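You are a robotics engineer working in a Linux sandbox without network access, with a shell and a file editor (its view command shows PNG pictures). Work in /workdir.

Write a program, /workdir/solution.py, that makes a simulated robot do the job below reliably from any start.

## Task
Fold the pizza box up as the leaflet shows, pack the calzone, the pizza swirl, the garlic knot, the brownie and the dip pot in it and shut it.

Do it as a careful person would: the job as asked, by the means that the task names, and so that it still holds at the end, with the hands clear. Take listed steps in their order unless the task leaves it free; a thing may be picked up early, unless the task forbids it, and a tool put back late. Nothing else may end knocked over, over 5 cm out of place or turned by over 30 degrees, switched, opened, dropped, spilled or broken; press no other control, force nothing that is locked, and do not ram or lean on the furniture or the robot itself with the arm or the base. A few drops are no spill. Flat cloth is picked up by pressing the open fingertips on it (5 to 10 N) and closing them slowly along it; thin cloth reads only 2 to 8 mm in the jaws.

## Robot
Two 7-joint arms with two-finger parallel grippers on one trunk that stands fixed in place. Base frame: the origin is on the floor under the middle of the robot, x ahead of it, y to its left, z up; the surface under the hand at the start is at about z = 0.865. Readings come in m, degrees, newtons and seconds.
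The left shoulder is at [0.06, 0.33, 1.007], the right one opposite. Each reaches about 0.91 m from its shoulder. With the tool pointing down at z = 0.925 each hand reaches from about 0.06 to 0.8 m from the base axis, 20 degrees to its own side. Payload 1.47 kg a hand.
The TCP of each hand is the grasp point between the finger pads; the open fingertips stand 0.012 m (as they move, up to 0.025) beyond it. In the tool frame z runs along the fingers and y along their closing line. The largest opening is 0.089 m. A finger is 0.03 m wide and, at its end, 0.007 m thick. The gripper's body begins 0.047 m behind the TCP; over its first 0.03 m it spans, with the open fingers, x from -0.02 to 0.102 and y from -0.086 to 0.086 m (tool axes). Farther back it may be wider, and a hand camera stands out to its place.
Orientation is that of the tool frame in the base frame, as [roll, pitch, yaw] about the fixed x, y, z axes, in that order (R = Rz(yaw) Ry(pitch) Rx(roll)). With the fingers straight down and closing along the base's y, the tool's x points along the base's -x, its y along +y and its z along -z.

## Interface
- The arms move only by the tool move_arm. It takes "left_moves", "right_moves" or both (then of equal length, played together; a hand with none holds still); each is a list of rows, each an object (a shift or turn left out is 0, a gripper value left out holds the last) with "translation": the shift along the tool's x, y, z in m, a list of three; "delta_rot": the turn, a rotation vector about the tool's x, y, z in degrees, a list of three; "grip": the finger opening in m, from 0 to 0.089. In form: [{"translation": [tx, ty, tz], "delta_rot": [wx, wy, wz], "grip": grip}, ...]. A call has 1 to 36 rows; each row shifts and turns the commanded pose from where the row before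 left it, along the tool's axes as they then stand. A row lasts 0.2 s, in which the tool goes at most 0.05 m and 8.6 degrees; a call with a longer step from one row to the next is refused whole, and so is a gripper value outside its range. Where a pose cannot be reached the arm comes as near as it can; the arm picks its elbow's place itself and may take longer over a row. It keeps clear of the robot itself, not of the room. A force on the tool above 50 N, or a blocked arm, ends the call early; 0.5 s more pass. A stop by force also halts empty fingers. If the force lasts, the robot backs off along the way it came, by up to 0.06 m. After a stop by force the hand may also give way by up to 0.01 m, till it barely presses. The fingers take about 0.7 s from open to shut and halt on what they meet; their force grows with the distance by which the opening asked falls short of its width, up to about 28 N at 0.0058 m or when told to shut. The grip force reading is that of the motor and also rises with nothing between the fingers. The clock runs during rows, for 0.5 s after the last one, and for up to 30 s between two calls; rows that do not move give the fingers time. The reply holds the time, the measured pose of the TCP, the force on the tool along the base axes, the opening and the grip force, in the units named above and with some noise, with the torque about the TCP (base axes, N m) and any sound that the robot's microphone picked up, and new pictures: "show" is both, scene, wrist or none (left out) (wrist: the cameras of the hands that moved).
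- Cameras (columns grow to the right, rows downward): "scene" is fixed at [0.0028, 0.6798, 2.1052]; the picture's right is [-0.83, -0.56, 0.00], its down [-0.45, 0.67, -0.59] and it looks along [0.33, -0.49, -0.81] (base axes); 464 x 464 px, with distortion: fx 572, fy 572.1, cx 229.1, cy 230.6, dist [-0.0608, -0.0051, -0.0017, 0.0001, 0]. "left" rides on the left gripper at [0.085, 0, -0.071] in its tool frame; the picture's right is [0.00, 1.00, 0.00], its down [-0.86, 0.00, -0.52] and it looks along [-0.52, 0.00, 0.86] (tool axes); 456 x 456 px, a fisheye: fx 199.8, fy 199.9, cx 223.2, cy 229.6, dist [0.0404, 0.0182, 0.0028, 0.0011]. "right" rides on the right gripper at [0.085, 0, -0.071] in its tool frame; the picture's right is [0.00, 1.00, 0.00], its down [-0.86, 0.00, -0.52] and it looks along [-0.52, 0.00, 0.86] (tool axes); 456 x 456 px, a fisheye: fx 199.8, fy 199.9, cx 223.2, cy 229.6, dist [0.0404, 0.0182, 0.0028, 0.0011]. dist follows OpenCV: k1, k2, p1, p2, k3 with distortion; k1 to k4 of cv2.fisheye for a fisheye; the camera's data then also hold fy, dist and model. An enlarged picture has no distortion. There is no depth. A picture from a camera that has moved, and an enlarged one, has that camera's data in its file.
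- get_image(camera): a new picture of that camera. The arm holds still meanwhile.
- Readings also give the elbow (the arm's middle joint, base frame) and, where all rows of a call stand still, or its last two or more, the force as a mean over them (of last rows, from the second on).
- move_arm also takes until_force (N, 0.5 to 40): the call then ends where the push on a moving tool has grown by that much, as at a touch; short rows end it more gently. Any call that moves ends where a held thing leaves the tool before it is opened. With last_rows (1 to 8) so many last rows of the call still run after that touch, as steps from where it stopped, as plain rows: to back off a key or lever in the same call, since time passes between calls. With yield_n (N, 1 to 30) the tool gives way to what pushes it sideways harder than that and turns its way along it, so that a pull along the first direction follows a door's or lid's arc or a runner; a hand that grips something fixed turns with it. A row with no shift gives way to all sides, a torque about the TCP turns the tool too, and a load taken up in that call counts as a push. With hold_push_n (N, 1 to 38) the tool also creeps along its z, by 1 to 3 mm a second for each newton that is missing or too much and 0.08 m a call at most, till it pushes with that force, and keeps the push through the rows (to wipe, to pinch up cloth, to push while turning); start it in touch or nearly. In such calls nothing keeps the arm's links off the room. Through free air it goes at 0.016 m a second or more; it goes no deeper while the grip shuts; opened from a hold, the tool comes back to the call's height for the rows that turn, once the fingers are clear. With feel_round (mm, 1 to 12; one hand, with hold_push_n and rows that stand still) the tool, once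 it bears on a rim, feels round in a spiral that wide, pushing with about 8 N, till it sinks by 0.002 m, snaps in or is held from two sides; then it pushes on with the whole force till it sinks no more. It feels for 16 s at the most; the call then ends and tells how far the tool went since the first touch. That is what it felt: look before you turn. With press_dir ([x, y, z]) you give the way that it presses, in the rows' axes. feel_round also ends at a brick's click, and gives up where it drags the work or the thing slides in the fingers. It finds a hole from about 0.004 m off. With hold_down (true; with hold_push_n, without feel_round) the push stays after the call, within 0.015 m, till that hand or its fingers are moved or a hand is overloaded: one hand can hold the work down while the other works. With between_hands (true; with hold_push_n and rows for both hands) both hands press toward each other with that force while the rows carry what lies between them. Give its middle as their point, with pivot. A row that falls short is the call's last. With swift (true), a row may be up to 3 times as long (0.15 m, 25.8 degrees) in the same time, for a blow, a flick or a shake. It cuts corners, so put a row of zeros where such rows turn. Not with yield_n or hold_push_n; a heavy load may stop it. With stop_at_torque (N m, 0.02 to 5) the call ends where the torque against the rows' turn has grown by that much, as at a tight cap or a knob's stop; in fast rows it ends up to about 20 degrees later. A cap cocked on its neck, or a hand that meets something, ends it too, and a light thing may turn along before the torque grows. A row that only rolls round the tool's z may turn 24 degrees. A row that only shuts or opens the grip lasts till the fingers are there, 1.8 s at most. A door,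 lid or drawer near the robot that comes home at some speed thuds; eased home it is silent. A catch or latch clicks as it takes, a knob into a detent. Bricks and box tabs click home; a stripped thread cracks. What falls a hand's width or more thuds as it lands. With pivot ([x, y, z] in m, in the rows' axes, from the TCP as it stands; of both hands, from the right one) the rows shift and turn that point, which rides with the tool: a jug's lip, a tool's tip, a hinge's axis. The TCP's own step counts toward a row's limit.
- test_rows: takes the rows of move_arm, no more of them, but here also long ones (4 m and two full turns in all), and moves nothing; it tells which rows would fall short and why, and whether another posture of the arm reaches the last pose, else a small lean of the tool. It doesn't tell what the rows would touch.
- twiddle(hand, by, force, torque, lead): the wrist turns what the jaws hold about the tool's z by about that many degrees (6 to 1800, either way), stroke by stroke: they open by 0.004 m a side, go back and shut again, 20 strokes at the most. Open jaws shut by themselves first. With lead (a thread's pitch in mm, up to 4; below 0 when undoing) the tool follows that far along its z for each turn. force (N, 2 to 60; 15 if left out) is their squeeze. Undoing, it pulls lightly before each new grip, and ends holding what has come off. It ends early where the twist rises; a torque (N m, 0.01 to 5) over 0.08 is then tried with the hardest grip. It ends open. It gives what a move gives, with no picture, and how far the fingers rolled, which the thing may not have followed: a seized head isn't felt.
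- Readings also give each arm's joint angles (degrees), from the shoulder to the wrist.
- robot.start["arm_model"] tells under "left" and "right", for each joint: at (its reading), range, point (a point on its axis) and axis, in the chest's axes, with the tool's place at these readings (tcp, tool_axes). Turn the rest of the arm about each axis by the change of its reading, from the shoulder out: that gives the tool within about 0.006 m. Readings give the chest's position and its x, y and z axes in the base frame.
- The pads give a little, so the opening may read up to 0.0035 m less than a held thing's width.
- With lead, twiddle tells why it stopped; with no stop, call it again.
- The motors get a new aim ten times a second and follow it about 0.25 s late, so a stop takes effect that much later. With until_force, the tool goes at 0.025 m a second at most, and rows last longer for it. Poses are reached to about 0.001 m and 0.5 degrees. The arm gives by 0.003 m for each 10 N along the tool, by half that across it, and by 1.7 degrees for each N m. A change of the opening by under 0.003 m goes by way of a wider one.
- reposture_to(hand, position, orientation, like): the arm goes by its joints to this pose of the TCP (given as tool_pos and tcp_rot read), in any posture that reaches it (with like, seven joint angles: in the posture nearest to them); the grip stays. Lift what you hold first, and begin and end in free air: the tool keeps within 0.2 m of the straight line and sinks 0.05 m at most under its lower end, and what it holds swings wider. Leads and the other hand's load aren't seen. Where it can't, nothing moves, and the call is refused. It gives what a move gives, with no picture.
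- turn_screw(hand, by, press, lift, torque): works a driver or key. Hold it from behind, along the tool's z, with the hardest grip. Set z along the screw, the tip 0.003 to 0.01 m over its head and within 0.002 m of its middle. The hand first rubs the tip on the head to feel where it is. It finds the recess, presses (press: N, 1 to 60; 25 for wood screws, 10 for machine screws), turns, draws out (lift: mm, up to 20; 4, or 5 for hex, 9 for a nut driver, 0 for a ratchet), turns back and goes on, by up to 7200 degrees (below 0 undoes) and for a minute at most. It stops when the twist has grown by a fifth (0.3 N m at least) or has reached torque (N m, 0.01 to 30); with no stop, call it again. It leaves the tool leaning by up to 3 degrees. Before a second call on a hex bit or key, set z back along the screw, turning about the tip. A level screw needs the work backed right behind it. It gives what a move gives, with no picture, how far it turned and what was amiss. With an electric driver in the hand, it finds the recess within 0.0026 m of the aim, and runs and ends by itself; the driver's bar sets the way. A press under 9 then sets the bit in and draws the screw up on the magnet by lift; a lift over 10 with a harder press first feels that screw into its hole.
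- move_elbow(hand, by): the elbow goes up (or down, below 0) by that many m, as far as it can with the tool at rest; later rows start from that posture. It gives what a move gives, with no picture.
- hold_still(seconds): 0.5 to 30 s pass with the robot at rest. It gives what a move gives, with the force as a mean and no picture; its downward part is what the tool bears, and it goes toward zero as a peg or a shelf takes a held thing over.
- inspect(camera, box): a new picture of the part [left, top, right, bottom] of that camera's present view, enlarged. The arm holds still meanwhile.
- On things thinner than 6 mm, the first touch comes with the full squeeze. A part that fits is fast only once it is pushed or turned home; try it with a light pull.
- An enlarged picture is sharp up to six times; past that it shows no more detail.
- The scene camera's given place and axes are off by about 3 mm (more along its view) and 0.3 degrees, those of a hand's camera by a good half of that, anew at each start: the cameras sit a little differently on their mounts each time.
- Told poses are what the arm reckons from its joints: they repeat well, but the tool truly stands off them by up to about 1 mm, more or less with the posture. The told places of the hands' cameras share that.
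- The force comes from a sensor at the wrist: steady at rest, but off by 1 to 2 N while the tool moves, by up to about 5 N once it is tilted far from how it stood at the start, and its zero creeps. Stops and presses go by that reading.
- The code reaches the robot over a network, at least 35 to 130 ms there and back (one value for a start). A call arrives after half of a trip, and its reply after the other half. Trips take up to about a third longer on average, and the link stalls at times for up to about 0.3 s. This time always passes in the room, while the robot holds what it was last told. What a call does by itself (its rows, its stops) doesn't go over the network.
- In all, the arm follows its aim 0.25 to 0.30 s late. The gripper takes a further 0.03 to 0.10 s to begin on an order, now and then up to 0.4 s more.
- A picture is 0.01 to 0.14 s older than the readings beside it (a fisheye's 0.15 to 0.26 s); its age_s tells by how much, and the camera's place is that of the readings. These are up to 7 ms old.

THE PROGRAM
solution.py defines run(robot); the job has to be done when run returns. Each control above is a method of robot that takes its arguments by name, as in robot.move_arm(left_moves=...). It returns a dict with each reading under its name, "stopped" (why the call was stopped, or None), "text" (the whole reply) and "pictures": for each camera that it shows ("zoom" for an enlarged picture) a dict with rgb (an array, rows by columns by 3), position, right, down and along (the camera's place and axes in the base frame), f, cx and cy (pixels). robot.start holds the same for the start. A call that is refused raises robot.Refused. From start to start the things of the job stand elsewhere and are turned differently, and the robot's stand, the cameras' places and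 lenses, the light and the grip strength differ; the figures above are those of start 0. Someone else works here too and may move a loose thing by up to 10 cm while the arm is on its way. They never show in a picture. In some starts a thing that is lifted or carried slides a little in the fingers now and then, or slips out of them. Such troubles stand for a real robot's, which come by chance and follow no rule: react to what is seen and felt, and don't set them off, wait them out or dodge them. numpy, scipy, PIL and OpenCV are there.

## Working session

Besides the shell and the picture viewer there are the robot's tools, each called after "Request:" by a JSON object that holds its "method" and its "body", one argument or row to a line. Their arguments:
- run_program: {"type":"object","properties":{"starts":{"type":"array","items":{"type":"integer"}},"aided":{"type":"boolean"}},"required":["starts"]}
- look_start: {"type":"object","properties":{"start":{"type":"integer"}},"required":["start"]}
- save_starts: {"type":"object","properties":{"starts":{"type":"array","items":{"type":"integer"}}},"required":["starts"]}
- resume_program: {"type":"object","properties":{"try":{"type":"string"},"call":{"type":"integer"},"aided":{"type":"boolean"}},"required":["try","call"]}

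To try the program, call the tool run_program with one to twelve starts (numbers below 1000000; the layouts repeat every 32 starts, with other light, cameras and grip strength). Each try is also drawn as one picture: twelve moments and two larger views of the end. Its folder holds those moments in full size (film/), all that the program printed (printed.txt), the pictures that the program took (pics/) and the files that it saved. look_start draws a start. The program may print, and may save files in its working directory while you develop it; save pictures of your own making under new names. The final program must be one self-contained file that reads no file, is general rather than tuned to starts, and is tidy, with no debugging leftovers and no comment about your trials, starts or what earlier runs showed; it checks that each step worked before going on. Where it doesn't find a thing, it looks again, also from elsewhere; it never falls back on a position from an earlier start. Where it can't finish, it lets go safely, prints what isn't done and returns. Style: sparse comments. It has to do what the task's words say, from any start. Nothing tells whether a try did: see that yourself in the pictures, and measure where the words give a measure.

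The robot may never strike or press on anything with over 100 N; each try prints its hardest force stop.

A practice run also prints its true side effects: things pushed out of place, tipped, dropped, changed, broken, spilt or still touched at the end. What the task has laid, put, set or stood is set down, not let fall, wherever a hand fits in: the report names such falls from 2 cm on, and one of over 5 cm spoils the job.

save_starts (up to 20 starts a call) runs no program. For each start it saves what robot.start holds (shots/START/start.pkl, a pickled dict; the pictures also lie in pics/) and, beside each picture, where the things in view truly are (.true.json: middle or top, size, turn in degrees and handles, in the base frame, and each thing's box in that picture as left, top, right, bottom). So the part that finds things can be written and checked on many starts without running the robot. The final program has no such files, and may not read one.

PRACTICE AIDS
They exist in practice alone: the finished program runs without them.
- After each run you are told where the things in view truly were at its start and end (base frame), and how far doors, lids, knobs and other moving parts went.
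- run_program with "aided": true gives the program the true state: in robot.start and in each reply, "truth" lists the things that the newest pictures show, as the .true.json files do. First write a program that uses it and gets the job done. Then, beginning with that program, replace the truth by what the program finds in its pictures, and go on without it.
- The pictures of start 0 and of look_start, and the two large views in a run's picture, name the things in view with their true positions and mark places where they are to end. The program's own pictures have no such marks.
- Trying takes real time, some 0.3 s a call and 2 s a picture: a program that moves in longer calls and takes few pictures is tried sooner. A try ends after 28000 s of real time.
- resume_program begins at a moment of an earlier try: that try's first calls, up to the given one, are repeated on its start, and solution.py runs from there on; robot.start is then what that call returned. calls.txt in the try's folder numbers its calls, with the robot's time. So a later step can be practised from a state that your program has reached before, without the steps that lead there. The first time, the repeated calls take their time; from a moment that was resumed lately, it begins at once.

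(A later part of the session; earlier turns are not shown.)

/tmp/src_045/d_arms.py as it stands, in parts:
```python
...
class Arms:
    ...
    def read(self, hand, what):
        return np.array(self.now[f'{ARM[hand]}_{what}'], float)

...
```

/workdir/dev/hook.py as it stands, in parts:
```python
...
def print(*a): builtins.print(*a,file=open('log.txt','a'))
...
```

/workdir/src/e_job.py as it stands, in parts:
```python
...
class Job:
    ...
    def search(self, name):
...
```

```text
truly, at the start (base frame, m): pizza box middle [0.497, -0.105, 0.866], turned -81.0 degrees; calzone middle [0.481, 0.266, 0.888], turned 0.0 degrees; pizza box inside top [0.498, -0.105, 0.868], turned -81.0 degrees; pizza swirl middle [0.511, 0.109, 0.886], turned -90.0 degrees; garlic knot middle [0.429, 0.117, 0.888], turned -90.0 degrees; brownie middle [0.435, 0.195, 0.887], turned -90.0 degrees; dip pot middle [0.517, 0.189, 0.888], turned -90.0 degrees; pizza box front wall middle [0.382, -0.123, 0.866], turned to -0.0 degrees (shut 90.0, open 0.0); pizza box left front ear middle [0.364, -0.014, 0.866], turned to -0.0 degrees (shut 90.0, open 0.0); pizza box wall top middle [0.355, -0.127, 0.866], turned to -0.0 degrees (shut 90.0, open 0.0); pizza box inner wall middle [0.329, -0.131, 0.866], turned to -0.0 degrees (shut 90.0, open 0.0); pizza box left side middle [0.48, 0.004, 0.866], turned to 0.0 degrees (shut 90.0, open 0.0); serving board middle [0.475, 0.192, 0.871], turned -94.0 degrees; pizza box right front ear middle [0.397, -0.232, 0.866], turned to -0.0 degrees (shut 90.0, open 0.0); pizza box right side middle [0.514, -0.215, 0.866], turned to 0.0 degrees (shut 90.0, open 0.0); pizza box back wall middle [0.611, -0.088, 0.866], turned to -0.0 degrees (shut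 90.0, open 0.0)
truly, at the end (base frame, m): pizza box left lid wing middle [0.444, -0.067, 0.894], turned to 92.1 degrees (shut 90.0, open 0.0); pizza box right lid wing middle [0.438, -0.228, 0.894], turned to 94.4 degrees (shut 90.0, open 0.0); pizza box left side middle [0.44, -0.061, 0.891], turned to 90.0 degrees (shut 90.0, open 0.0); pizza box right side middle [0.434, -0.234, 0.891], turned to 91.4 degrees (shut 90.0, open 0.0); pizza box lid middle [0.444, -0.148, 0.913], turned to 93.5 degrees (shut 90.0, open 0.0); pizza box wall top middle [0.348, -0.145, 0.915], turned to 88.0 degrees (shut 90.0, open 0.0); pizza box back wall middle [0.529, -0.151, 0.891], turned to 87.4 degrees (shut 90.0, open 0.0); pizza box lid flap middle [0.357, -0.145, 0.892], turned to 86.1 degrees (shut 90.0, open 0.0); pizza box inner wall middle [0.352, -0.145, 0.891], turned to 91.2 degrees (shut 90.0, open 0.0); pizza box front wall middle [0.345, -0.145, 0.891], turned to 89.4 degrees (shut 90.0, open 0.0); serving board middle [0.475, 0.192, 0.871], turned -94.0 degrees; slice of bread middle [0.695, 0.24, 0.893], turned -80.0 degrees
truly, parts that move: pizza box front wall turns from 90 (shut) to 0 (open) degrees: -0 at the start, -0 to 90.5 on the way, 89.4 at the end; pizza box left front ear turns from 90 (shut) to 0 (open) degrees: -0 at the start, -67.4 to 157.6 on the way, 89.6 at the end; pizza box wall top turns from 90 (shut) to 0 (open) degrees: -0 at the start, -0 to 92.8 on the way, 88 at the end; pizza box inner wall turns from 90 (shut) to 0 (open) degrees: -0 at the start, -0 to 109.2 on the way, 91.2 at the end; pizza box left side turns from 90 (shut) to 0 (open) degrees: 0 at the start, 0 to 157.4 on the way, 90 at the end; pizza box right front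 ear turns from 90 (shut) to 0 (open) degrees: -0 at the start, -70.5 to 157.6 on the way, 89.6 at the end; pizza box right side turns from 90 (shut) to 0 (open) degrees: 0 at the start, 0 to 158.3 on the way, 91.4 at the end; pizza box back wall turns from 90 (shut) to 0 (open) degrees: -0 at the start, -0.2 to 89.3 on the way, 87.4 at the end

start 34: the program ran to its end; ended at 632 s after 290 calls; force stops 0; side effects: none; picture: runs/049_start34/film.png
truly, at the start (base frame, m): pizza box middle [0.478, -0.191, 0.866], turned -77.0 degrees; calzone middle [0.353, 0.154, 0.888], turned 13.0 degrees; pizza box inside top [0.48, -0.191, 0.868], turned -77.0 degrees; pizza swirl middle [0.418, 0.008, 0.886], turned -77.0 degrees; garlic knot middle [0.337, -0.003, 0.888], turned -77.0 degrees; brownie middle [0.324, 0.074, 0.887], turned -77.0 degrees; dip pot middle [0.405, 0.087, 0.888], turned -77.0 degrees; pizza box left front ear middle [0.339, -0.11, 0.867], turned to -0.0 degrees (shut 90.0, open 0.0); pizza box front wall middle [0.365, -0.217, 0.867], turned to 0.0 degrees (shut 90.0, open 0.0); pizza box wall top middle [0.339, -0.223, 0.867], turned to -0.0 degrees (shut 90.0, open 0.0); pizza box inner wall middle [0.312, -0.229, 0.867], turned to -0.0 degrees (shut 90.0, open 0.0); serving board middle [0.364, 0.081, 0.871], turned -81.0 degrees; pizza box left side middle [0.453, -0.083, 0.867], turned to 0.0 degrees (shut 90.0, open 0.0); pizza box right front ear middle [0.389, -0.325, 0.867], turned to 0.0 degrees (shut 90.0, open 0.0); pizza box right side middle [0.503, -0.299, 0.866], turned to 0.0 degrees (shut 90.0, open 0.0); slice of bread middle [0.595, 0.14, 0.893], turned -80.0 degrees
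truly, at the end (base frame, m): pizza box inside top [0.431, -0.181, 0.868], turned -91.0 degrees; pizza box right lid wing middle [0.432, -0.261, 0.895], turned to 95.4 degrees (shut 90.0, open 0.0); pizza box left lid wing middle [0.436, -0.1, 0.895], turned to 94.3 degrees (shut 90.0, open 0.0); pizza box left side middle [0.432, -0.094, 0.891], turned to 90.1 degrees (shut 90.0, open 0.0); pizza box right side middle [0.427, -0.267, 0.891], turned to 90.3 degrees (shut 90.0, open 0.0); pizza box lid middle [0.437, -0.181, 0.913], turned to 93.3 degrees (shut 90.0, open 0.0); pizza box wall top middle [0.341, -0.179, 0.915], turned to 88.4 degrees (shut 90.0, open 0.0); pizza box back wall middle [0.522, -0.183, 0.891], turned to 87.4 degrees (shut 90.0, open 0.0); pizza box lid flap middle [0.349, -0.179, 0.893], turned to 86.3 degrees (shut 90.0, open 0.0); pizza box inner wall middle [0.345, -0.179, 0.891], turned to 90.8 degrees (shut 90.0, open 0.0); pizza box front wall middle [0.338, -0.179, 0.891], turned to 89.4 degrees (shut 90.0, open 0.0); serving board middle [0.364, 0.081, 0.871], turned -81.0 degrees; slice of bread middle [0.595, 0.14, 0.893], turned -80.0 degrees; wooden board middle [0.685, 0.12, 0.876], turned -2.0 degrees; bread roll middle [0.745, 0.11, 0.91]
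truly, parts that move: pizza box left front ear turns from 90 (shut) to 0 (open) degrees: -0 at the start, -68.4 to 157.1 on the way, 89.6 at the end; pizza box front wall turns from 90 (shut) to 0 (open) degrees: 0 at the start, 0 to 90.5 on the way, 89.4 at the end; pizza box wall top turns from 90 (shut) to 0 (open) degrees: -0 at the start, -0 to 92.2 on the way, 88.4 at the end; pizza box inner wall turns from 90 (shut) to 0 (open) degrees: -0 at the start, -0 to 109.8 on the way, 90.8 at the end; pizza box left side turns from 90 (shut) to 0 (open) degrees: 0 at the start, 0 to 157.7 on the way, 90.1 at the end; pizza box right front ear turns from 90 (shut) to 0 (open) degrees: 0 at the start, -69.4 to 156.6 on the way, 89.6 at the end; pizza box right side turns from 90 (shut) to 0 (open) degrees: 0 at the start, 0 to 158 on the way, 90.3 at the end; pizza box right back ear turns from 90 (shut) to 0 (open) degrees: 0 at the start, -69.4 to 154.3 on the way, 89.4 at the end

start 35: the program ran to its end; ended at 116 s after 54 calls; force stops 0; side effects: pizza is still touched; picture: runs/049_start35/film.png
truly, at the start (base frame, m): pizza box middle [0.465, -0.267, 0.866], turned -82.0 degrees; calzone middle [0.435, 0.162, 0.888], turned -6.0 degrees; pizza box inside top [0.467, -0.267, 0.868], turned -82.0 degrees; pizza swirl middle [0.45, 0.003, 0.886], turned -96.0 degrees; garlic knot middle [0.37, 0.019, 0.888], turned -96.0 degrees; brownie middle [0.383, 0.096, 0.887], turned -96.0 degrees; dip pot middle [0.464, 0.082, 0.888], turned -96.0 degrees; serving board middle [0.422, 0.089, 0.871], turned -100.0 degrees; pizza box left front ear middle [0.333, -0.175, 0.866], turned to -0.0 degrees (shut 90.0, open 0.0); pizza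 box wall top middle [0.323, -0.288, 0.866], turned to -0.0 degrees (shut 90.0, open 0.0); pizza box front wall middle [0.35, -0.284, 0.866], turned to -0.0 degrees (shut 90.0, open 0.0); pizza box inner wall middle [0.296, -0.291, 0.866], turned to -0.0 degrees (shut 90.0, open 0.0); pizza box left side middle [0.449, -0.158, 0.866], turned to 0.0 degrees (shut 90.0, open 0.0); pizza box right front ear middle [0.364, -0.393, 0.866], turned to -0.0 degrees (shut 90.0, open 0.0); slice of bread middle [0.645, 0.14, 0.893], turned -80.0 degrees; pizza box right side middle [0.481, -0.377, 0.866], turned to 0.0 degrees (shut 90.0, open 0.0)
truly, at the end (base frame, m): pizza box middle [0.487, -0.213, 0.866], turned -90.0 degrees; calzone middle [0.436, 0.161, 0.888], turned -6.0 degrees; pizza box inside top [0.488, -0.213, 0.868], turned -90.0 degrees; pizza swirl middle [0.451, 0.002, 0.886], turned -96.0 degrees; garlic knot middle [0.37, 0.018, 0.888], turned -96.0 degrees; brownie middle [0.383, 0.095, 0.887], turned -96.0 degrees; dip pot middle [0.464, 0.081, 0.888], turned -96.0 degrees; pizza box right side middle [0.487, -0.299, 0.891], turned to 90.2 degrees (shut 90.0, open 0.0); pizza box left side middle [0.487, -0.102, 0.867], turned to 0.1 degrees (shut 90.0, open 0.0); pizza box front wall middle [0.371, -0.213, 0.867], turned to 0.0 degrees (shut 90.0, open 0.0); pizza box right front ear middle [0.375, -0.317, 0.891], turned to -38.2 degrees (shut 90.0, open 0.0); pizza box left front ear middle [0.369, -0.102, 0.867], turned to 0.1 degrees (shut 90.0, open 0.0); pizza box right back ear middle [0.596, -0.316, 0.89], turned to -38.2 degrees (shut 90.0, open 0.0); pizza box wall top middle [0.344, -0.213, 0.867], turned to -0.0 degrees (shut 90.0,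 open 0.0); pizza box back wall middle [0.603, -0.213, 0.866], turned to 0.1 degrees (shut 90.0, open 0.0); pizza box left back ear middle [0.602, -0.103, 0.867], turned to 0.1 degrees (shut 90.0, open 0.0)
truly, parts that move: pizza box left front ear turns from 90 (shut) to 0 (open) degrees: -0 at the start, -0 to 0.1 on the way, 0.1 at the end; pizza box wall top turns from 90 (shut) to 0 (open) degrees: -0 at the start, -0 to -0 on the way, -0 at the end; pizza box front wall turns from 90 (shut) to 0 (open) degrees: -0 at the start, -0 to -0 on the way, 0 at the end; pizza box inner wall turns from 90 (shut) to 0 (open) degrees: -0 at the start, -0 to -0 on the way, -0 at the end; pizza box left side turns from 90 (shut) to 0 (open) degrees: 0 at the start, 0 to 0.1 on the way, 0.1 at the end; pizza box right front ear turns from 90 (shut) to 0 (open) degrees: -0 at the start, -69.7 to -0 on the way, -38.2 at the end; pizza box right side turns from 90 (shut) to 0 (open) degrees: 0 at the start, 0 to 158.1 on the way, 90.2 at the end; pizza box right back ear turns from 90 (shut) to 0 (open) degrees: 0 at the start, -69.7 to 0 on the way, -38.2 at the end

start 36: the program ran to its end; ended at 593 s after 257 calls; force stops 0; side effects: none; picture: runs/049_start36/film.png
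truly, at the start (base frame, m): pizza box middle [0.513, -0.164, 0.866], turned -107.0 degrees; calzone middle [0.489, 0.097, 0.888], turned -174.0 degrees; pizza box inside top [0.514, -0.165, 0.868], turned -107.0 degrees; pizza swirl middle [0.442, 0.25, 0.886], turned 96.0 degrees; garlic knot middle [0.524, 0.25, 0.888], turned 96.0 degrees; brownie middle [0.527, 0.172, 0.887], turned 96.0 degrees; dip pot middle [0.445, 0.17, 0.888], turned 96.0 degrees; pizza box wall top middle [0.376, -0.123, 0.866], turned to -0.0 degrees (shut 90.0, open 0.0); pizza box inner wall middle [0.35, -0.115, 0.866], turned to -0.0 degrees (shut 90.0, open 0.0); pizza box front wall middle [0.402, -0.131, 0.866], turned to -0.0 degrees (shut 90.0, open 0.0); pizza box left front ear middle [0.432, -0.024, 0.866], turned to -0.0 degrees (shut 90.0, open 0.0); pizza box right front ear middle [0.368, -0.236, 0.866], turned to -0.0 degrees (shut 90.0, open 0.0); pizza box left side middle [0.545, -0.058, 0.866], turned to 0.0 degrees (shut 90.0, open 0.0); pizza box right side middle [0.48, -0.27, 0.866], turned to 0.0 degrees (shut 90.0, open 0.0); serving board middle [0.487, 0.171, 0.871], turned 92.0 degrees; pizza box back wall middle [0.623, -0.198, 0.866], turned to -0.0 degrees (shut 90.0, open 0.0)
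truly, at the end (base frame, m): pizza box right lid wing middle [0.434, -0.26, 0.893], turned to 95.1 degrees (shut 90.0, open 0.0); pizza box left lid wing middle [0.441, -0.099, 0.893], turned to 94.2 degrees (shut 90.0, open 0.0); pizza box left side middle [0.437, -0.093, 0.891], turned to 89.9 degrees (shut 90.0, open 0.0); pizza box right side middle [0.429, -0.265, 0.891], turned to 91.5 degrees (shut 90.0, open 0.0); pizza box lid middle [0.44, -0.18, 0.912], turned to 94.0 degrees (shut 90.0, open 0.0); pizza box wall top middle [0.345, -0.175, 0.915], turned to 82.6 degrees (shut 90.0, open 0.0); pizza box back wall middle [0.526, -0.183, 0.891], turned to 87.5 degrees (shut 90.0, open 0.0); pizza box lid flap middle [0.353, -0.176, 0.89], turned to 85.7 degrees (shut 90.0, open 0.0); pizza box inner wall middle [0.348, -0.175, 0.892], turned to 96.5 degrees (shut 90.0, open 0.0); pizza box front wall middle [0.341, -0.175, 0.891], turned to 89.5 degrees (shut 90.0, open 0.0); serving board middle [0.487, 0.171, 0.871], turned 92.0 degrees; slice of bread middle [0.695, 0.14, 0.893], turned -80.0 degrees; wooden board middle [0.785, 0.12, 0.876], turned -2.0 degrees
truly, parts that move: pizza box wall top turns from 90 (shut) to 0 (open) degrees: -0 at the start, -0 to 91.9 on the way, 82.6 at the end; pizza box inner wall turns from 90 (shut) to 0 (open) degrees: -0 at the start, -0 to 109.7 on the way, 96.5 at the end; pizza box front wall turns from 90 (shut) to 0 (open) degrees: -0 at the start, -0 to 90.3 on the way, 89.5 at the end; pizza box left front ear turns from 90 (shut) to 0 (open) degrees: -0 at the start, -69.1 to 154.9 on the way, 89.6 at the end; pizza box right front ear turns from 90 (shut) to 0 (open) degrees: -0 at the start, -69.3 to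 158.1 on the way, 89.6 at the end; pizza box left side turns from 90 (shut) to 0 (open) degrees: 0 at the start, 0 to 157.9 on the way, 89.9 at the end; pizza box right side turns from 90 (shut) to 0 (open) degrees: 0 at the start, 0 to 157.9 on the way, 91.5 at the end; pizza box back wall turns from 90 (shut) to 0 (open) degrees: -0 at the start, -0.3 to 90.5 on the way, 87.5 at the end

start 38: the program ran to its end; ended at 590 s after 267 calls; force stops 0; side effects: calzone broken; garlic knot broken; picture: runs/049_start38/film.png
truly, at the start (base frame, m): pizza box middle [0.528, -0.212, 0.866], turned -83.0 degrees; calzone middle [0.407, 0.019, 0.888], turned -173.0 degrees; pizza box inside top [0.53, -0.212, 0.868], turned -83.0 degrees; pizza swirl middle [0.358, 0.171, 0.886], turned 97.0 degrees; garlic knot middle [0.44, 0.173, 0.888], turned 97.0 degrees; brownie middle [0.444, 0.095, 0.887], turned 97.0 degrees; dip pot middle [0.362, 0.091, 0.888], turned 97.0 degrees; serving board middle [0.404, 0.093, 0.871], turned 93.0 degrees; pizza box left front ear middle [0.399, -0.117, 0.866], turned to -0.0 degrees (shut 90.0, open 0.0); pizza box wall top middle [0.386, -0.229, 0.866], turned to -0.0 degrees (shut 90.0, open 0.0); pizza box inner wall middle [0.359, -0.232, 0.866], turned to 0.0 degrees (shut 90.0, open 0.0); pizza box front wall middle [0.413, -0.226, 0.866], turned to -0.0 degrees (shut 90.0, open 0.0); pizza box left side middle [0.515, -0.102, 0.866], turned to 0.0 degrees (shut 90.0, open 0.0); slice of bread middle [0.645, 0.14, 0.893], turned -80.0 degrees; pizza box right front ear middle [0.425, -0.336, 0.866], turned to -0.0 degrees (shut 90.0, open 0.0); pizza box right side middle [0.541, -0.322,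 0.866], turned to 0.0 degrees (shut 90.0, open 0.0)
truly, at the end (base frame, m): pizza box left lid wing middle [0.439, -0.097, 0.892], turned to 92.4 degrees (shut 90.0, open 0.0); pizza box right side middle [0.428, -0.264, 0.891], turned to 91.4 degrees (shut 90.0, open 0.0); pizza box left side middle [0.435, -0.092, 0.891], turned to 90.4 degrees (shut 90.0, open 0.0); pizza box lid middle [0.439, -0.179, 0.911], turned to 94.7 degrees (shut 90.0, open 0.0); pizza box wall top middle [0.343, -0.175, 0.915], turned to 81.2 degrees (shut 90.0, open 0.0); pizza box back wall middle [0.524, -0.182, 0.891], turned to 87.5 degrees (shut 90.0, open 0.0); pizza box inner wall middle [0.347, -0.175, 0.892], turned to 97.8 degrees (shut 90.0, open 0.0); pizza box front wall middle [0.34, -0.175, 0.891], turned to 89.5 degrees (shut 90.0, open 0.0); serving board middle [0.404, 0.093, 0.871], turned 93.0 degrees; slice of bread middle [0.645, 0.14, 0.893], turned -80.0 degrees; wooden board middle [0.735, 0.12, 0.876], turned -2.0 degrees; bread roll middle [0.795, 0.11, 0.91]
truly, parts that move: pizza box left front ear turns from 90 (shut) to 0 (open) degrees: -0 at the start, -68.1 to 157.3 on the way, 89.6 at the end; pizza box wall top turns from 90 (shut) to 0 (open) degrees: -0 at the start, -0 to 92.7 on the way, 81.2 at the end; pizza box inner wall turns from 90 (shut) to 0 (open) degrees: 0 at the start, 0 to 110 on the way, 97.8 at the end; pizza box front wall turns from 90 (shut) to 0 (open) degrees: -0 at the start, -0 to 90.5 on the way, 89.5 at the end; pizza box left side turns from 90 (shut) to 0 (open) degrees: 0 at the start, 0 to 157.6 on the way, 90.4 at the end; pizza box right front ear turns from 90 (shut) to 0 (open) degrees: -0 at the start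, -70.7 to 157.6 on the way, 89.6 at the end; pizza box right side turns from 90 (shut) to 0 (open) degrees: 0 at the start, 0 to 158.4 on the way, 91.4 at the end; pizza box right back ear turns from 90 (shut) to 0 (open) degrees: 0 at the start, -70.7 to 154 on the way, 89.5 at the end

start 40: the program ran to its end; ended at 8 s after 1 calls; force stops 0; side effects: none; picture: runs/049_start40/film.png
truly, at the start (base frame, m): pizza box middle [0.46, -0.071, 0.866], turned -89.0 degrees; calzone middle [0.336, 0.144, 0.888], turned 167.0 degrees; pizza box inside top [0.462, -0.071, 0.868], turned -89.0 degrees; pizza swirl middle [0.342, 0.303, 0.886], turned 77.0 degrees; garlic knot middle [0.42, 0.277, 0.888], turned 77.0 degrees; brownie middle [0.397, 0.202, 0.887], turned 77.0 degrees; dip pot middle [0.318, 0.227, 0.888], turned 77.0 degrees; pizza box left side middle [0.459, 0.039, 0.866], turned to 0.0 degrees (shut 90.0, open 0.0); pizza box left back ear middle [0.574, 0.041, 0.866], turned to 0.0 degrees (shut 90.0, open 0.0); pizza box back wall middle [0.576, -0.07, 0.866], turned to -0.0 degrees (shut 90.0, open 0.0); pizza box left front ear middle [0.341, 0.038, 0.866], turned to -0.0 degrees (shut 90.0, open 0.0); pizza box front wall middle [0.344, -0.073, 0.866], turned to -0.0 degrees (shut 90.0, open 0.0); pizza box wall top middle [0.317, -0.073, 0.866], turned to -0.0 degrees (shut 90.0, open 0.0); pizza box right side middle [0.462, -0.182, 0.866], turned to 0.0 degrees (shut 90.0, open 0.0); pizza box inner wall middle [0.29, -0.074, 0.866], turned to 0.0 degrees (shut 90.0, open 0.0); toaster browning dial middle [0.642, 0.42, 0.903], turned to 100.0 degrees (shut 0.0, open 250.0)
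truly, at the end (base frame, m): pizza box middle [0.46, -0.071, 0.866], turned -89.0 degrees; calzone middle [0.336, 0.144, 0.888], turned 167.0 degrees; pizza box inside top [0.462, -0.071, 0.868], turned -89.0 degrees; pizza swirl middle [0.342, 0.303, 0.886], turned 77.0 degrees; garlic knot middle [0.42, 0.277, 0.888], turned 77.0 degrees; brownie middle [0.397, 0.202, 0.887], turned 77.0 degrees; dip pot middle [0.318, 0.227, 0.888], turned 77.0 degrees; pizza box left side middle [0.459, 0.039, 0.866], turned to 0.0 degrees (shut 90.0, open 0.0); pizza box back wall middle [0.576, -0.07, 0.866], turned to -0.0 degrees (shut 90.0, open 0.0); pizza box front wall middle [0.344, -0.073, 0.866], turned to -0.0 degrees (shut 90.0, open 0.0); pizza box right side middle [0.462, -0.182, 0.866], turned to 0.0 degrees (shut 90.0, open 0.0); pizza box left back ear middle [0.574, 0.041, 0.866], turned to 0.0 degrees (shut 90.0, open 0.0); pizza box wall top middle [0.317, -0.073, 0.866], turned to -0.0 degrees (shut 90.0, open 0.0); pizza box left front ear middle [0.341, 0.038, 0.866], turned to -0.0 degrees (shut 90.0, open 0.0); pizza box right back ear middle [0.577, -0.18, 0.866], turned to 0.0 degrees (shut 90.0, open 0.0); slice of bread middle [0.595, 0.24, 0.893], turned -80.0 degrees
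truly, parts that move: pizza box left side turns from 90 (shut) to 0 (open) degrees: 0 at the start, 0 to 0 on the way, 0 at the end; pizza box left back ear turns from 90 (shut) to 0 (open) degrees: 0 at the start, 0 to 0 on the way, 0 at the end; pizza box back wall turns from 90 (shut) to 0 (open) degrees: -0 at the start, -0 to -0 on the way, -0 at the end; pizza box left front ear turns from 90 (shut) to 0 (open) degrees: -0 at the start, -0 to -0 on the way, -0 at the end; pizza box front wall turns from 90 (shut) to 0 (open) degrees: -0 at the start, -0 to -0 on the way, -0 at the end; pizza box wall top turns from 90 (shut) to 0 (open) degrees: -0 at the start, -0 to -0 on the way, -0 at the end; pizza box right side turns from 90 (shut) to 0 (open) degrees: 0 at the start, 0 to 0 on the way, 0 at the end; pizza box inner wall turns from 90 (shut) to 0 (open) degrees: 0 at the start, 0 to 0 on the way, 0 at the end
```

```bash
cd /workdir && cat runs/049_start40/log.txt | cut -c1-400; echo; tail -n 30 runs/049_start35/log.txt | cut -c1-260
```

```text
#1 t8 L(13,404,240)a(59,0,1)F(0,0,0)g0f22.8 R(8,17,201)a(-68,0,-1)F(0,0,0)g0f22.8 box(0,-2,1) !! left hand out of reach, approached as far as the arm can: row 10 (row 10: joint 7 at its end (1 is at the shoulder); short by 0.009 m and 6.0 degrees)
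EXC ne 1299, in devrun0
    job.survey(); print('survey',job.arms.frame,spy.pose(),{k:v.round(2).tolist() for k,v in job.mounts.items()},job.front_edge,job.right_edge,job.things[:,1].min())
    ~~~~~~~~~~^^
  File "solution.py", line 728, in survey
    self.look()
    ~~~~~~~~~^^
  File "solution.py", line 1263, in look
    try: m=_look(self,*a,**k)
           ~~~~~^^^^^^^^^^^^^
  File "solution.py", line 704, in look
    self.stand_back(x, height + more)
    ~~~~~~~~~~~~~~~^^^^^^^^^^^^^^^^^^
  File "solution.py", line 695, in stand_back
    arms.move({hand: arms.over(hand, At((x, 115 * hand, height), sided(hand, 0, 4)), height) for hand in ARM})
    ~~~~~~~~~^^^^^^^^^^^^^^^^^^^^^^^^^^^^^^^^^^^^^^^^^^^^^^^^^^^^^^^^^^^^^^^^^^^^^^^^^^^^^^^^^^^^^^^^^^^^^^^^^
  File "solution.py", line 611, in move
    raise Failed(stopped or 'a pose was out of reach')
<run_path>.Failed: a pose was out of reach


#28 t80 L(-11,157,12)a(270,-6,0)F(-1,0,1)g0 RF-38 RB-38 box(1,-1,0) !! touch 
#29 t82 L(-11,158,13)a(271,-6,0)F(-1,0,0)g0 RF-38 RB-38 box(2,-1,0) !! touch 
#30 t83 L(-11,158,13)a(270,-6,0)F(0,0,0)g0 RF-38 RB-38 box(2,-1,0) !! touch 
something lies under the finger
#31 t85 L(-10,157,150)a(270,-6,0)F(0,0,0)g0 RF-38 RB-38 box(2,-1,0)
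#32 t86 R(-7,-37,19)a(-270,0,-22)F(0,0,0)g0 RF-38 RB-38 box(2,-1,0)
#33 t87 R(-10,-37,150)a(-269,-1,-22)F(0,0,0)g0 RF-38 RB-38 box(2,-1,0)
#34 t90 L(19,116,200)a(270,0,4)F(0,0,0)g0 R(22,-115,199)a(-270,0,-4)F(0,0,0)g0 RF-38 RB-38 box(2,-1,0)
LOOK 36 [ 485.  -212.1    0.1] m0.63 err [-2.   0.9  0.1] 
== 2 raise the left side
#37 t93 L(-11,158,20)a(270,-6,0)F(0,0,0)g0 R(-10,-36,11)a(-270,0,-22)F(0,0,0)g0 RF-38 RB-38 box(2,-1,0)
#38 t95 R(-12,-36,8)a(-270,-1,-21)F(-3,0,27)g0 RF-38 RB-38 box(2,-1,0)
#39 t96 L(-10,156,12)a(270,-6,0)F(-4,3,10)g0 RF-38 RB-38 box(2,-1,0)
#40 t97 L(-9,156,13)a(270,-6,0)F(0,0,0)g0 RF-38 RB-38 box(2,-1,0) !! touch 
#41 t98 L(-10,156,13)a(270,-6,0)F(0,0,0)g0 RF-38 RB-38 box(2,-1,0) !! touch 
#42 t99 L(-10,156,13)a(270,-6,0)F(0,0,0)g0 RF-38 RB-38 box(2,-1,0) !! touch 
something lies under the finger
#43 t102 L(-9,156,150)a(270,-6,0)F(0,0,0)g0 RF-38 RB-38 box(2,-1,0)
#44 t103 R(-6,-37,20)a(-270,0,-22)F(0,0,0)g0 RF-38 RB-38 box(2,-1,0)
#45 t104 R(-12,-37,149)a(-270,-1,-22)F(0,0,0)g0 RF-38 RB-38 box(2,-1,0)
#46 t107 L(21,116,201)a(270,0,4)F(0,0,0)g0 R(19,-116,199)a(-270,0,-4)F(0,0,0)g0 RF-38 RB-38 box(2,-1,0)
LOOK 48 [ 485.1 -212.     0.1] m0.63 err [-1.9  1.   0.1] 
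== 2 raise the left side
#49 t110 L(-9,156,20)a(271,-6,0)F(0,0,0)g0 R(-10,-36,11)a(-270,0,-22)F(0,0,0)g0 RF-38 RB-38 box(2,-1,0)
#50 t111 R(-12,-36,8)a(-270,-1,-22)F(-3,0,27)g0 RF-38 RB-38 box(2,-1,0)
#51 t113 L(-9,156,13)a(271,-6,0)F(-2,2,8)g0 RF-38 RB-38 box(2,-1,0)
#52 t114 L(-10,156,13)a(271,-6,0)F(0,0,0)g0 RF-38 RB-38 box(2,-1,0) !! touch 
#53 t115 L(-10,156,13)a(271,-6,0)F(0,0,0)g0 RF-38 RB-38 box(2,-1,0) !! touch 
#54 t116 L(-10,156,13)a(270,-6,0)F(0,0,0)g0 RF-38 RB-38 box(2,-1,0) !! touch 
something lies under the finger
```

```bash
cd /workdir && ./st 049_start9 12 130 200 | grep -v '^STATE' | cut -c1-200
```

```text
== 12 pack the calzone
#133 t388 R(-10,-234,201)a(-180,0,0)F(0,0,-1)g60f0.0 box(0,1,0) cal(-86,437,23)
#134 t391 L(-139,417,185)a(180,0,0)F(0,0,0)g80f0.1 box(0,1,0) cal(-86,437,23)
SPY 135 gar0.80(-1,1) dip0.75(-1,-1) cal0.74(0,2) bro0.71(0,1) piz0.60(-1,0)
#136 t393 L(-139,417,186)a(180,0,0)F(0,1,0)g80f0.1 box(0,1,0) cal(-86,437,23)
#137 t394 L(-170,433,105)a(184,0,0)F(0,0,0)g70f0.0 box(0,1,0) cal(-86,437,23)
SPY 138 gar0.79(-1,4) dip0.76(-1,-1) cal0.73(-1,3) bro0.71(2,4) piz0.51(-2,8)
#139 t397 L(-86,440,73)a(183,0,0)F(-1,1,0)g70f0.0 box(0,1,0) cal(-86,437,23)
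SPY 140 cal0.71(4,3) dip0.46(1,1)
AIM (array([-87.7, 439.9,   3.9]), (np.float64(182.9375), 0, 0))
#141 t398 L(-87,441,37)a(183,0,0)F(0,0,0)g53f0.1 box(0,1,0) cal(-86,437,23)
#142 t400 L(-87,440,13)a(183,0,0)F(0,1,1)g53f0.1 box(0,1,0) cal(-86,437,23) !! touch 
#143 t402 L(-88,440,15)a(183,0,0)F(0,0,0)g48f0.1 box(0,1,0) cal(-86,437,23)
#144 t404 L(-88,440,14)a(183,0,0)F(0,0,0)g43f0.1 box(0,1,0) cal(-86,439,23)
#145 t405 L(-88,440,15)a(183,0,0)F(0,0,0)g40f0.4 box(0,1,0) cal(-86,440,23) !! stopped in row 2 (left hand): the held thing left the tool
#146 t407 L(-88,440,17)a(183,0,0)F(0,0,0)g36f1.4 box(0,1,0) cal(-86,440,23) !! stopped in row 2 (left hand): the held thing left the tool
#147 t408 L(-87,441,26)a(183,0,0)F(0,0,0)g35f1.3 box(0,1,0) cal(-86,440,33)
#148 t412 L(-24,135,53)a(270,0,0)F(0,1,0)g35f0.3 box(0,1,0) cal(-25,137,59)t1
#149 t413 L(-24,135,53)a(270,0,0)F(0,0,0)g35f0.8 R(-10,-234,201)a(-180,0,0)F(0,0,-1)g60f0.0 box(0,1,0) cal(-25,137,59)
#150 t414 L(-24,135,53)a(270,0,0)F(0,0,0)g35f1.4 R(-10,-234,201)a(-180,0,0)F(0,0,-1)g60f0.0 box(0,1,0) cal(-25,137,59)
GLANCE 6 [ 3.4  0.  -1.1] 0.72
#152 t416 L(4,0,67)a(270,0,0)F(0,0,0)g35f1.4 box(0,1,0) cal(4,2,74)
#153 t417 L(4,0,41)a(270,0,0)F(0,1,0)g35f0.9 box(0,1,0) cal(4,2,48)
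#154 t418 L(4,0,42)a(270,0,0)F(0,0,0)g35f1.6 R(-10,-234,201)a(-180,0,0)F(-1,0,-1)g60f0.0 box(0,1,0) cal(4,2,48)
#155 t421 L(5,1,14)a(270,0,0)F(0,0,0)g35f2.0 box(0,1,0) cal(4,2,21)
#156 t423 L(4,0,77)a(270,0,0)F(0,1,0)g47f0.1 box(0,1,0) cal(5,2,14)
#157 t426 L(-70,0,124)a(180,0,0)F(0,0,0)g80f0.0 box(0,1,0) cal(5,2,14)
GLANCE 6 [0.8 0.  0. ] 0.63
SPY 159 cal0.66(-3,-1)
== 13 pack the pizza swirl
#160 t428 L(-70,0,124)a(180,0,0)F(0,0,0)g80f0.2 box(0,1,0) piz(-47,283,21)
#161 t429 L(-70,0,124)a(180,0,0)F(0,0,1)g80f0.1 R(-10,-234,201)a(-180,0,0)F(0,0,0)g60f0.1 box(0,1,0) piz(-47,283,21) REPOSTURE (51,16,0,91,0,74,56)(50,16,2,91,0,73,52)
#162 t432 L(-134,291,105)a(180,-1,0)F(0,0,0)g78f0.1 box(0,1,0) piz(-47,283,21)
SPY 163 dip0.84(-1,-2) gar0.73(0,0) bro0.71(0,-1) piz0.66(0,-1)
#164 t433 L(-46,282,72)a(180,0,0)F(0,1,0)g78f0.1 box(0,1,0) piz(-47,283,21)
SPY 165 piz0.67(3,0) dip0.63(3,-2) gar0.55(4,1)
AIM (array([-46.4, 282.1,   7.8]), (np.int64(180), 0, 0))
#166 t435 L(-46,283,39)a(180,0,0)F(0,0,0)g60f0.1 box(0,1,0) piz(-47,283,21)
#167 t437 L(-46,282,13)a(180,0,0)F(0,1,1)g60f0.0 box(0,1,0) piz(-47,283,21) !! touch 
#168 t438 L(-47,282,16)a(180,0,0)F(1,0,1)g54f0.0 box(0,1,0) piz(-47,283,21)
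#169 t440 L(-47,283,16)a(180,0,0)F(0,0,1)g50f0.0 box(0,1,0) piz(-47,283,21)
#170 t441 L(-47,283,16)a(180,0,0)F(0,0,1)g46f0.9 box(0,1,0) piz(-47,282,21)
#171 t442 L(-47,282,16)a(180,0,0)F(0,1,1)g41f3.0 box(0,1,0) piz(-47,282,21)
#172 t443 L(-46,283,26)a(180,0,0)F(0,1,0)g41f3.4 box(0,1,0) piz(-47,282,32)
#173 t445 L(0,135,49)a(180,0,0)F(0,0,0)g41f2.9 box(0,1,0) piz(0,135,54)
GLANCE 6 [-0.8 -0.4  0. ] 0.63
#175 t448 L(54,-36,64)a(180,0,0)F(0,0,0)g41f2.8 box(0,1,0) piz(55,-36,69)
#176 t449 L(54,-36,38)a(180,0,0)F(0,0,0)g41f2.7 box(0,1,0) piz(55,-36,44)
#177 t451 L(55,-36,9)a(180,0,0)F(0,0,0)g41f2.9 box(0,1,0) piz(55,-36,15)
#178 t454 L(54,-36,77)a(180,0,0)F(0,1,0)g55f0.0 box(0,1,0) piz(55,-36,12)
#179 t455 L(-70,0,126)a(180,0,0)F(-1,0,0)g80f0.1 box(0,1,0) piz(55,-36,12)
GLANCE 6 [ 0.4  0.  -0.1] 0.63
SPY 181 cal0.65(-3,-1) piz0.58(-1,1)
== 14 pack the garlic knot
#182 t457 L(-70,0,125)a(180,0,0)F(-1,0,0)g80f0.0 box(0,1,0) gar(-129,285,23)
#183 t460 L(-210,286,105)a(180,0,0)F(0,0,1)g73f0.1 box(0,1,0) gar(-129,285,23)
SPY 184 gar0.75(0,0) bro0.70(0,-2)
#185 t461 L(-129,285,72)a(180,0,0)F(0,0,0)g73f0.0 box(0,1,0) gar(-129,285,23)
SPY 186 gar0.67(1,0) bro0.65(2,0)
AIM (array([-128.8,  284.9,   10.1]), (np.int64(180), 0, 0))
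#187 t462 L(-129,285,42)a(180,0,0)F(0,1,0)g56f0.1 box(0,1,0) gar(-129,285,23)
#188 t464 L(-130,285,14)a(180,0,0)F(0,1,0)g55f0.1 box(0,1,0) gar(-129,285,23)
#189 t466 L(-130,285,15)a(180,0,0)F(0,0,0)g50f0.2 box(0,1,0) gar(-129,285,23)
#190 t467 L(-129,285,15)a(180,0,0)F(0,0,0)g45f0.2 box(0,1,0) gar(-129,285,23)
#191 t468 L(-129,285,14)a(180,0,0)F(0,0,1)g41f0.9 box(0,1,0) gar(-129,285,23)
#192 t470 L(-129,285,15)a(180,0,0)F(0,0,0)g38f4.0 box(0,1,0) gar(-129,285,23) !! stopped in row 2 (left hand): the held thing left the tool
#193 t471 L(-129,285,24)a(180,0,0)F(0,1,0)g36f2.8 box(0,1,0) gar(-128,285,32)
#194 t473 L(-90,135,45)a(180,0,0)F(0,0,0)g36f2.5 box(0,1,0) gar(-89,135,53)
GLANCE 6 [ 0.8 -0.4 -0.2] 0.62
#196 t476 L(-46,-36,59)a(180,0,0)F(0,0,0)g36f2.2 box(0,1,0) gar(-45,-36,67)
#197 t477 L(-46,-36,34)a(180,0,0)F(-1,1,0)g36f2.3 box(0,1,0) gar(-45,-36,41)
#198 t479 L(-45,-36,6)a(180,0,0)F(0,0,0)g36f2.4 box(0,1,0) gar(-45,-36,14)
#199 t482 L(-45,-36,77)a(180,0,0)F(0,0,0)g50f0.0 box(0,1,0) gar(-45,-36,14)
#200 t483 L(-71,-1,125)a(180,0,0)F(0,0,0)g80f0.0 box(0,1,0) gar(-45,-36,14)
GLANCE 6 [ 0.4  0.  -0.1] 0.62
SPY 202 gar0.68(0,0) cal0.66(-3,-1) piz0.59(-1,0)
== 15 pack the brownie
#203 t485 L(-71,-1,125)a(180,0,0)F(0,0,0)g80f0.1 box(0,1,0) bro(-127,363,22)
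#204 t488 L(-211,363,106)a(180,0,0)F(0,0,1)g72f0.0 box(0,1,0) bro(-127,363,22)
SPY 205 bro0.74(0,-1)
#206 t490 L(-129,362,73)a(183,0,0)F(0,0,0)g72f0.0 box(0,1,0) bro(-127,363,22)
SPY 207 bro0.75(1,-1) dip0.61(-1,-1)
AIM (array([-127.6,  362.7,   10.8]), (np.float64(182.9375), 0, 0))
#208 t492 L(-128,362,43)a(183,0,0)F(0,0,0)g55f0.1 box(0,1,0) bro(-127,363,22)
#209 t494 L(-128,362,16)a(183,0,0)F(0,0,1)g55f0.1 box(0,1,0) bro(-127,363,22)
#210 t495 L(-128,362,16)a(183,0,0)F(0,0,0)g48f0.0 box(0,1,0) bro(-127,363,22)
#211 t496 L(-128,362,15)a(183,0,0)F(0,1,0)g45f0.0 box(0,1,0) bro(-127,363,22)
#212 t498 L(-128,362,15)a(183,0,0)F(0,0,0)g40f0.6 box(0,1,0) bro(-127,362,22) !! stopped in row 2 (left hand): the held thing left the tool
#213 t500 L(-128,363,15)a(183,0,0)F(0,0,1)g36f1.7 box(0,1,0) bro(-127,362,22) !! stopped in row 2 (left hand): the held thing left the tool
#214 t501 L(-128,362,25)a(183,0,0)F(0,0,0)g36f0.9 box(0,1,0) bro(-127,362,32)
#215 t502 L(-128,363,25)a(183,0,0)F(0,0,0)g36f1.1 R(-10,-234,201)a(-180,0,0)F(0,0,-1)g60f0.0 box(0,1,0) bro(-127,362,32)
#216 t503 L(-128,363,25)a(183,0,0)F(0,0,0)g36f1.0 R(-10,-234,201)a(-180,0,0)F(0,0,-1)g60f0.1 box(0,1,0) bro(-127,362,32)
#217 t506 L(-70,135,45)a(180,0,0)F(0,0,0)g36f0.7 box(0,1,0) bro(-70,135,51)
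#218 t507 L(-70,135,45)a(180,0,0)F(0,1,0)g36f1.0 R(-10,-234,201)a(-180,0,0)F(0,0,-1)g60f0.1 box(0,1,0) bro(-70,135,51)
#219 t508 L(-70,135,45)a(180,0,0)F(0,1,0)g36f1.2 R(-10,-234,201)a(-180,0,0)F(0,0,-1)g60f0.0 box(0,1,0) bro(-70,135,51)
GLANCE 6 [ 0.8  2.2 -0.2] 0.61
#221 t510 L(-46,35,58)a(180,0,0)F(0,0,0)g36f0.6 box(0,1,0) bro(-45,35,65)
#222 t511 L(-45,36,34)a(180,0,0)F(0,0,0)g36f1.4 box(0,1,0) bro(-45,36,41)
#223 t513 L(-45,36,7)a(180,0,0)F(0,0,0)g36f1.3 box(0,1,0) bro(-45,36,13)
#224 t516 L(-45,36,77)a(180,0,0)F(0,0,0)g49f0.1 box(0,1,0) bro(-45,36,13)
#225 t517 L(-70,0,125)a(180,0,0)F(0,1,0)g80f0.0 box(0,1,0) bro(-45,36,13)
GLANCE 6 [0.8 0.  0. ] 0.61
SPY 227 bro0.71(1,-2) cal0.69(-2,0) gar0.68(1,0) piz0.63(0,1)
== 16 pack the dip pot
#228 t519 L(-70,0,126)a(180,0,0)F(0,0,0)g80f0.0 box(0,1,0) dip(-45,363,23)
#229 t522 L(-130,361,106)a(180,0,0)F(0,1,0)g77f0.0 box(0,1,0) dip(-45,363,23)
SPY 230 dip0.76(0,-2)
#231 t525 L(-45,361,72)a(180,0,0)F(0,0,0)g77f0.1 box(0,1,0) dip(-45,363,23)
SPY 232 dip0.83(0,-1)
AIM (array([-45.5, 361.7,  11.4]), (np.int64(180), 0, 0))
#233 t526 L(-46,362,43)a(180,0,0)F(0,0,0)g60f0.0 box(0,1,0) dip(-45,363,23)
#234 t529 L(-45,362,15)a(180,0,0)F(0,0,0)g60f0.2 box(0,1,0) dip(-45,363,23)
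#235 t530 L(-45,362,16)a(180,0,0)F(0,1,0)g56f0.2 box(0,1,0) dip(-45,363,23)
#236 t531 L(-45,362,16)a(180,0,0)F(0,1,0)g51f0.0 box(0,1,0) dip(-45,363,23)
#237 t532 L(-45,362,15)a(180,0,0)F(0,1,0)g47f0.1 box(0,1,0) dip(-45,362,23)
#238 t533 L(-45,362,16)a(180,0,0)F(0,0,0)g46f9.7 box(0,1,0) dip(-45,362,24)
#239 t535 L(-45,362,26)a(180,0,0)F(0,0,0)g46f10.6 box(0,1,0) dip(-45,362,34)
#240 t537 L(25,134,46)a(180,0,0)F(0,0,0)g46f10.2 box(0,1,0) dip(24,134,53)
GLANCE 6 [-0.4 -0.4  0.1] 0.59
#242 t540 L(56,36,60)a(180,0,0)F(0,1,1)g46f10.4 box(0,1,0) dip(55,36,67)
#243 t541 L(55,35,35)a(180,0,0)F(0,0,0)g46f10.2 box(0,1,0) dip(55,36,42)
#244 t543 L(55,35,7)a(180,0,0)F(0,1,1)g46f10.7 box(0,1,0) dip(55,35,14) !! touch 
#245 t546 L(55,36,75)a(180,0,0)F(0,1,0)g54f0.0 box(0,1,0) dip(55,35,14)
#246 t548 L(-69,0,125)a(180,0,0)F(0,0,0)g80f0.1 box(0,1,0) dip(55,35,14)
GLANCE 6 [ 0.8  0.4 -0.1] 0.60
SPY 248 dip0.74(-1,-1) gar0.66(0,0) bro0.65(1,-1) cal0.64(-2,-1) piz0.57(0,1)
== 17 see that all the food is in
#249 t551 L(-70,0,125)a(180,0,0)F(0,0,0)g80 wt84 box(0,1,0)
GLANCE 6 [ 0.4 -0.4  0. ] 0.60
SPY 251 dip0.77(-1,-1) bro0.72(1,-2) cal0.69(-3,-1) gar0.69(0,0) piz0.64(-1,1)
```

```bash
cd /workdir && ls runs/049_start9 | head -20; sed -n 143,148p runs/049_start9/calls.txt | cut -c1-600; cat runs/049_start9/printed.txt | head; cat > tools/grips.py <<'E'
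import re,sys,pickle,glob
for d in sorted(glob.glob(f'runs/{sys.argv[1]}_start*')):
    L=open(d+'/log.txt').read().split('\n'); print(d)
    cur=None;seq=[]
    for l in L:
        if l.startswith('=='):
            if cur: print('  ',cur,' '.join(seq))
            cur=l[15:19] if 'pack the' in l else None; seq=[]; on=False
        elif cur and l.startswith('AIM'): on=True;n=0;seq.append('|')
        elif cur and on and l.startswith('#'):
            m=re.search(r' ([LR])\((-?\d+),(-?\d+),(-?\d+)\)a\S+?F\S+?g(\d+)f([\d.]+)',l); t=re.search(r' t(\d+)',l)[1]
            n+=1
            if 2<=n<=8: seq.append(f"{m[5]}/{m[6]}"+('!' if 'left the' in l else '')+('t' if 'touch' in l else '')+(f'z{m[4]}' if n in(3,) else ''))
    if cur: print('  ',cur,' '.join(seq))
E
python3 tools/grips.py 049
```

```text
calls.txt
film
film.png
joints.pkl
log.txt
look004.pkl
look017.pkl
look024.pkl
look036.pkl
look049.pkl
look062.pkl
look069.pkl
look074.pkl
look087.pkl
look099.pkl
look111.pkl
look118.pkl
look132.pkl
look271.pkl
pics
143 402.3 s move_arm
144 403.6 s move_arm
145 405.4 s move_arm
146 407.1 s move_arm
147 408.4 s move_arm
148 411.7 s move_arm
runs/049_start0
   calz | 53/0.5t 48/0.1z16 43/0.2 38/0.9 39/0.0! 35/2.0 35/1.7
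   pizz | 61/0.1 55/0.0z13 50/0.1 46/0.5 40/3.2 40/2.8 40/2.4
   garl | 56/0.1 49/0.0z18 45/0.1 42/0.7 36/4.1 36/4.9 36/4.2
   brow | 55/0.0 48/0.0z19 44/0.0 39/1.3 36/1.8! 36/0.9 36/1.5
   dip  | 60/0.1 56/0.0z15 51/0.1 47/0.1 46/9.7 46/10.5 46/11.0
runs/049_start22
   calz | 53/0.1t 47/0.0z16 43/0.0 36/2.9 36/3.5! 36/2.4 36/2.7
   pizz | 61/0.1 54/0.0z14 50/0.0 48/0.1! 42/2.0 42/2.0 42/1.7
   garl | 56/0.1 49/0.1z13 45/0.2 42/0.1! 38/2.6! 38/1.9 38/1.8
   brow | 55/0.1 48/0.1z17 44/0.2 39/1.0 39/1.1! 34/0.0 36/1.0
   dip  | 60/0.0 56/0.0z15 51/0.1 47/0.0 46/9.7 46/10.2 46/10.4
runs/049_start23
   calz | 53/0.1t 47/0.0z14 43/0.0 39/1.3 38/0.6! 38/0.0 32/14.3
   pizz | 61/0.0 54/0.1z13 51/0.1 51/0.0! 43/1.9 42/1.7 42/2.4
   garl | 56/0.1 49/0.1z16 45/0.0 41/0.9! 38/3.0! 38/2.1 38/1.7
   brow | 55/0.1 49/0.1z17 44/0.0 40/1.3 37/2.8! 36/1.5 36/2.0
   dip  | 60/0.1 56/0.1z14 51/0.2 47/0.1 46/7.6 46/7.8 46/7.1
runs/049_start27
   calz | 53/0.0t 48/0.1z16 43/0.1 39/0.8 36/3.4 36/3.4 36/3.5
   pizz | 61/0.0 54/0.0z13 50/0.1 46/1.1! 42/1.9 42/2.4 42/2.1
   pizz |
   pizz |
   garl | 56/0.2 49/0.1z12 45/1.0 41/0.5 38/3.0 38/2.5 38/2.7
   brow | 55/0.1 49/0.1z14 44/0.1 40/0.4 37/2.8 36/2.7 37/3.1
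   dip  | 60/0.1 55/0.1z16 51/0.2 47/0.1 47/7.2 47/7.2 47/7.6
runs/049_start31
   calz | 53/0.1t 47/0.1z15 43/0.0 39/1.1! 36/3.1 36/1.9 36/2.7
   pizz | 61/0.1 55/0.1z12 50/0.1 46/1.0 43/2.6 42/2.3 42/2.2
   garl | 56/0.1 49/0.1z15 45/0.0 41/0.4 38/2.9 38/2.4 38/2.6
   brow | 55/0.1 48/0.1z18 44/0.4 40/1.9! 37/2.0 37/2.4 37/2.6
   dip  | 60/0.0 56/0.0z15 52/0.1 47/0.1 46/7.2 46/7.4 46/7.2
runs/049_start33
   calz | 52/0.0t 48/0.1z15 42/0.1 39/0.8 36/0.1! 34/0.6 34/1.4
   pizz | 61/0.0t 54/0.1z15 50/0.0 46/0.5! 42/2.9 42/2.9 42/3.4
   garl | 56/0.1 49/0.2z14 45/0.1 40/1.3 38/2.8 38/3.4 38/2.8
   brow | 55/0.0 49/0.0z17 44/0.0 40/1.3! 37/1.6! 36/0.8 36/1.2
   dip  | 60/0.1 56/0.1z12 52/0.5 48/0.2 46/9.9 46/10.1 46/10.0
runs/049_start34
   calz | 53/0.0t 48/0.2z15 43/0.0 39/0.0 34/1.8 34/1.2 35/0.1!
   calz | 53/0.0t 47/0.0z16 43/0.1 39/1.1 35/1.8! 35/2.1 35/2.2
   pizz | 61/0.4t 54/0.1z15 50/0.1 46/0.8 41/2.3 41/2.7 41/2.8
   garl | 56/0.1 50/0.0z15 45/0.1 41/0.7 37/1.3! 37/1.8 37/1.5
   brow | 55/0.0 48/0.1z14 44/0.2 38/1.2 36/3.2 36/3.5 36/3.8
   dip  | 60/0.1 55/0.0z15 52/0.1 47/0.1 46/9.5 46/10.1 46/9.3
runs/049_start35
runs/049_start36
   calz | 53/0.5t 47/0.0z15 43/0.1 39/1.6! 35/3.2 36/3.3 36/3.7
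   pizz | 61/0.0 54/0.1z14 50/0.0 47/0.1! 42/2.8 42/2.4 42/2.8
   garl | 55/0.0 50/0.1z14 46/0.2 41/0.7 37/3.1 37/2.6 37/2.9
   brow | 55/0.0 49/0.0z15 44/0.0 40/1.2 36/2.4 36/2.9 36/2.8
   dip  | 60/0.1 56/0.2z14 51/0.0 47/0.0 46/7.6 46/7.5 46/7.5
runs/049_start38
   calz | 53/0.1t 47/0.1z14 43/0.0 38/1.6 35/1.7! 35/1.0 35/2.4
   pizz | 61/0.1t 55/0.1z16 51/0.0 46/0.6 41/3.3 41/3.2 41/3.4
   garl | 56/0.1 49/0.0z14 45/0.1 42/0.6! 39/0.1! 33/0.0 37/0.6
   brow | 55/0.1 49/0.1z14 44/0.0 39/1.3 36/2.1! 36/2.0 36/1.7
   dip  | 60/0.0 56/0.0z14 52/0.1 47/0.1 46/11.9 46/12.3 46/11.0
runs/049_start40
runs/049_start9
   calz | 53/0.1t 48/0.1z15 43/0.1 40/0.4! 36/1.4! 35/1.3 35/0.3
   pizz | 60/0.0t 54/0.0z16 50/0.0 46/0.9 41/3.0 41/3.4 41/2.9
   garl | 55/0.1 50/0.2z15 45/0.2 41/0.9 38/4.0! 36/2.8 36/2.5
   brow | 55/0.1 48/0.0z16 45/0.0 40/0.6! 36/1.7! 36/0.9 36/1.1
   dip  | 60/0.2 56/0.2z16 51/0.0 47/0.1 46/9.7 46/10.6 46/10.2
```

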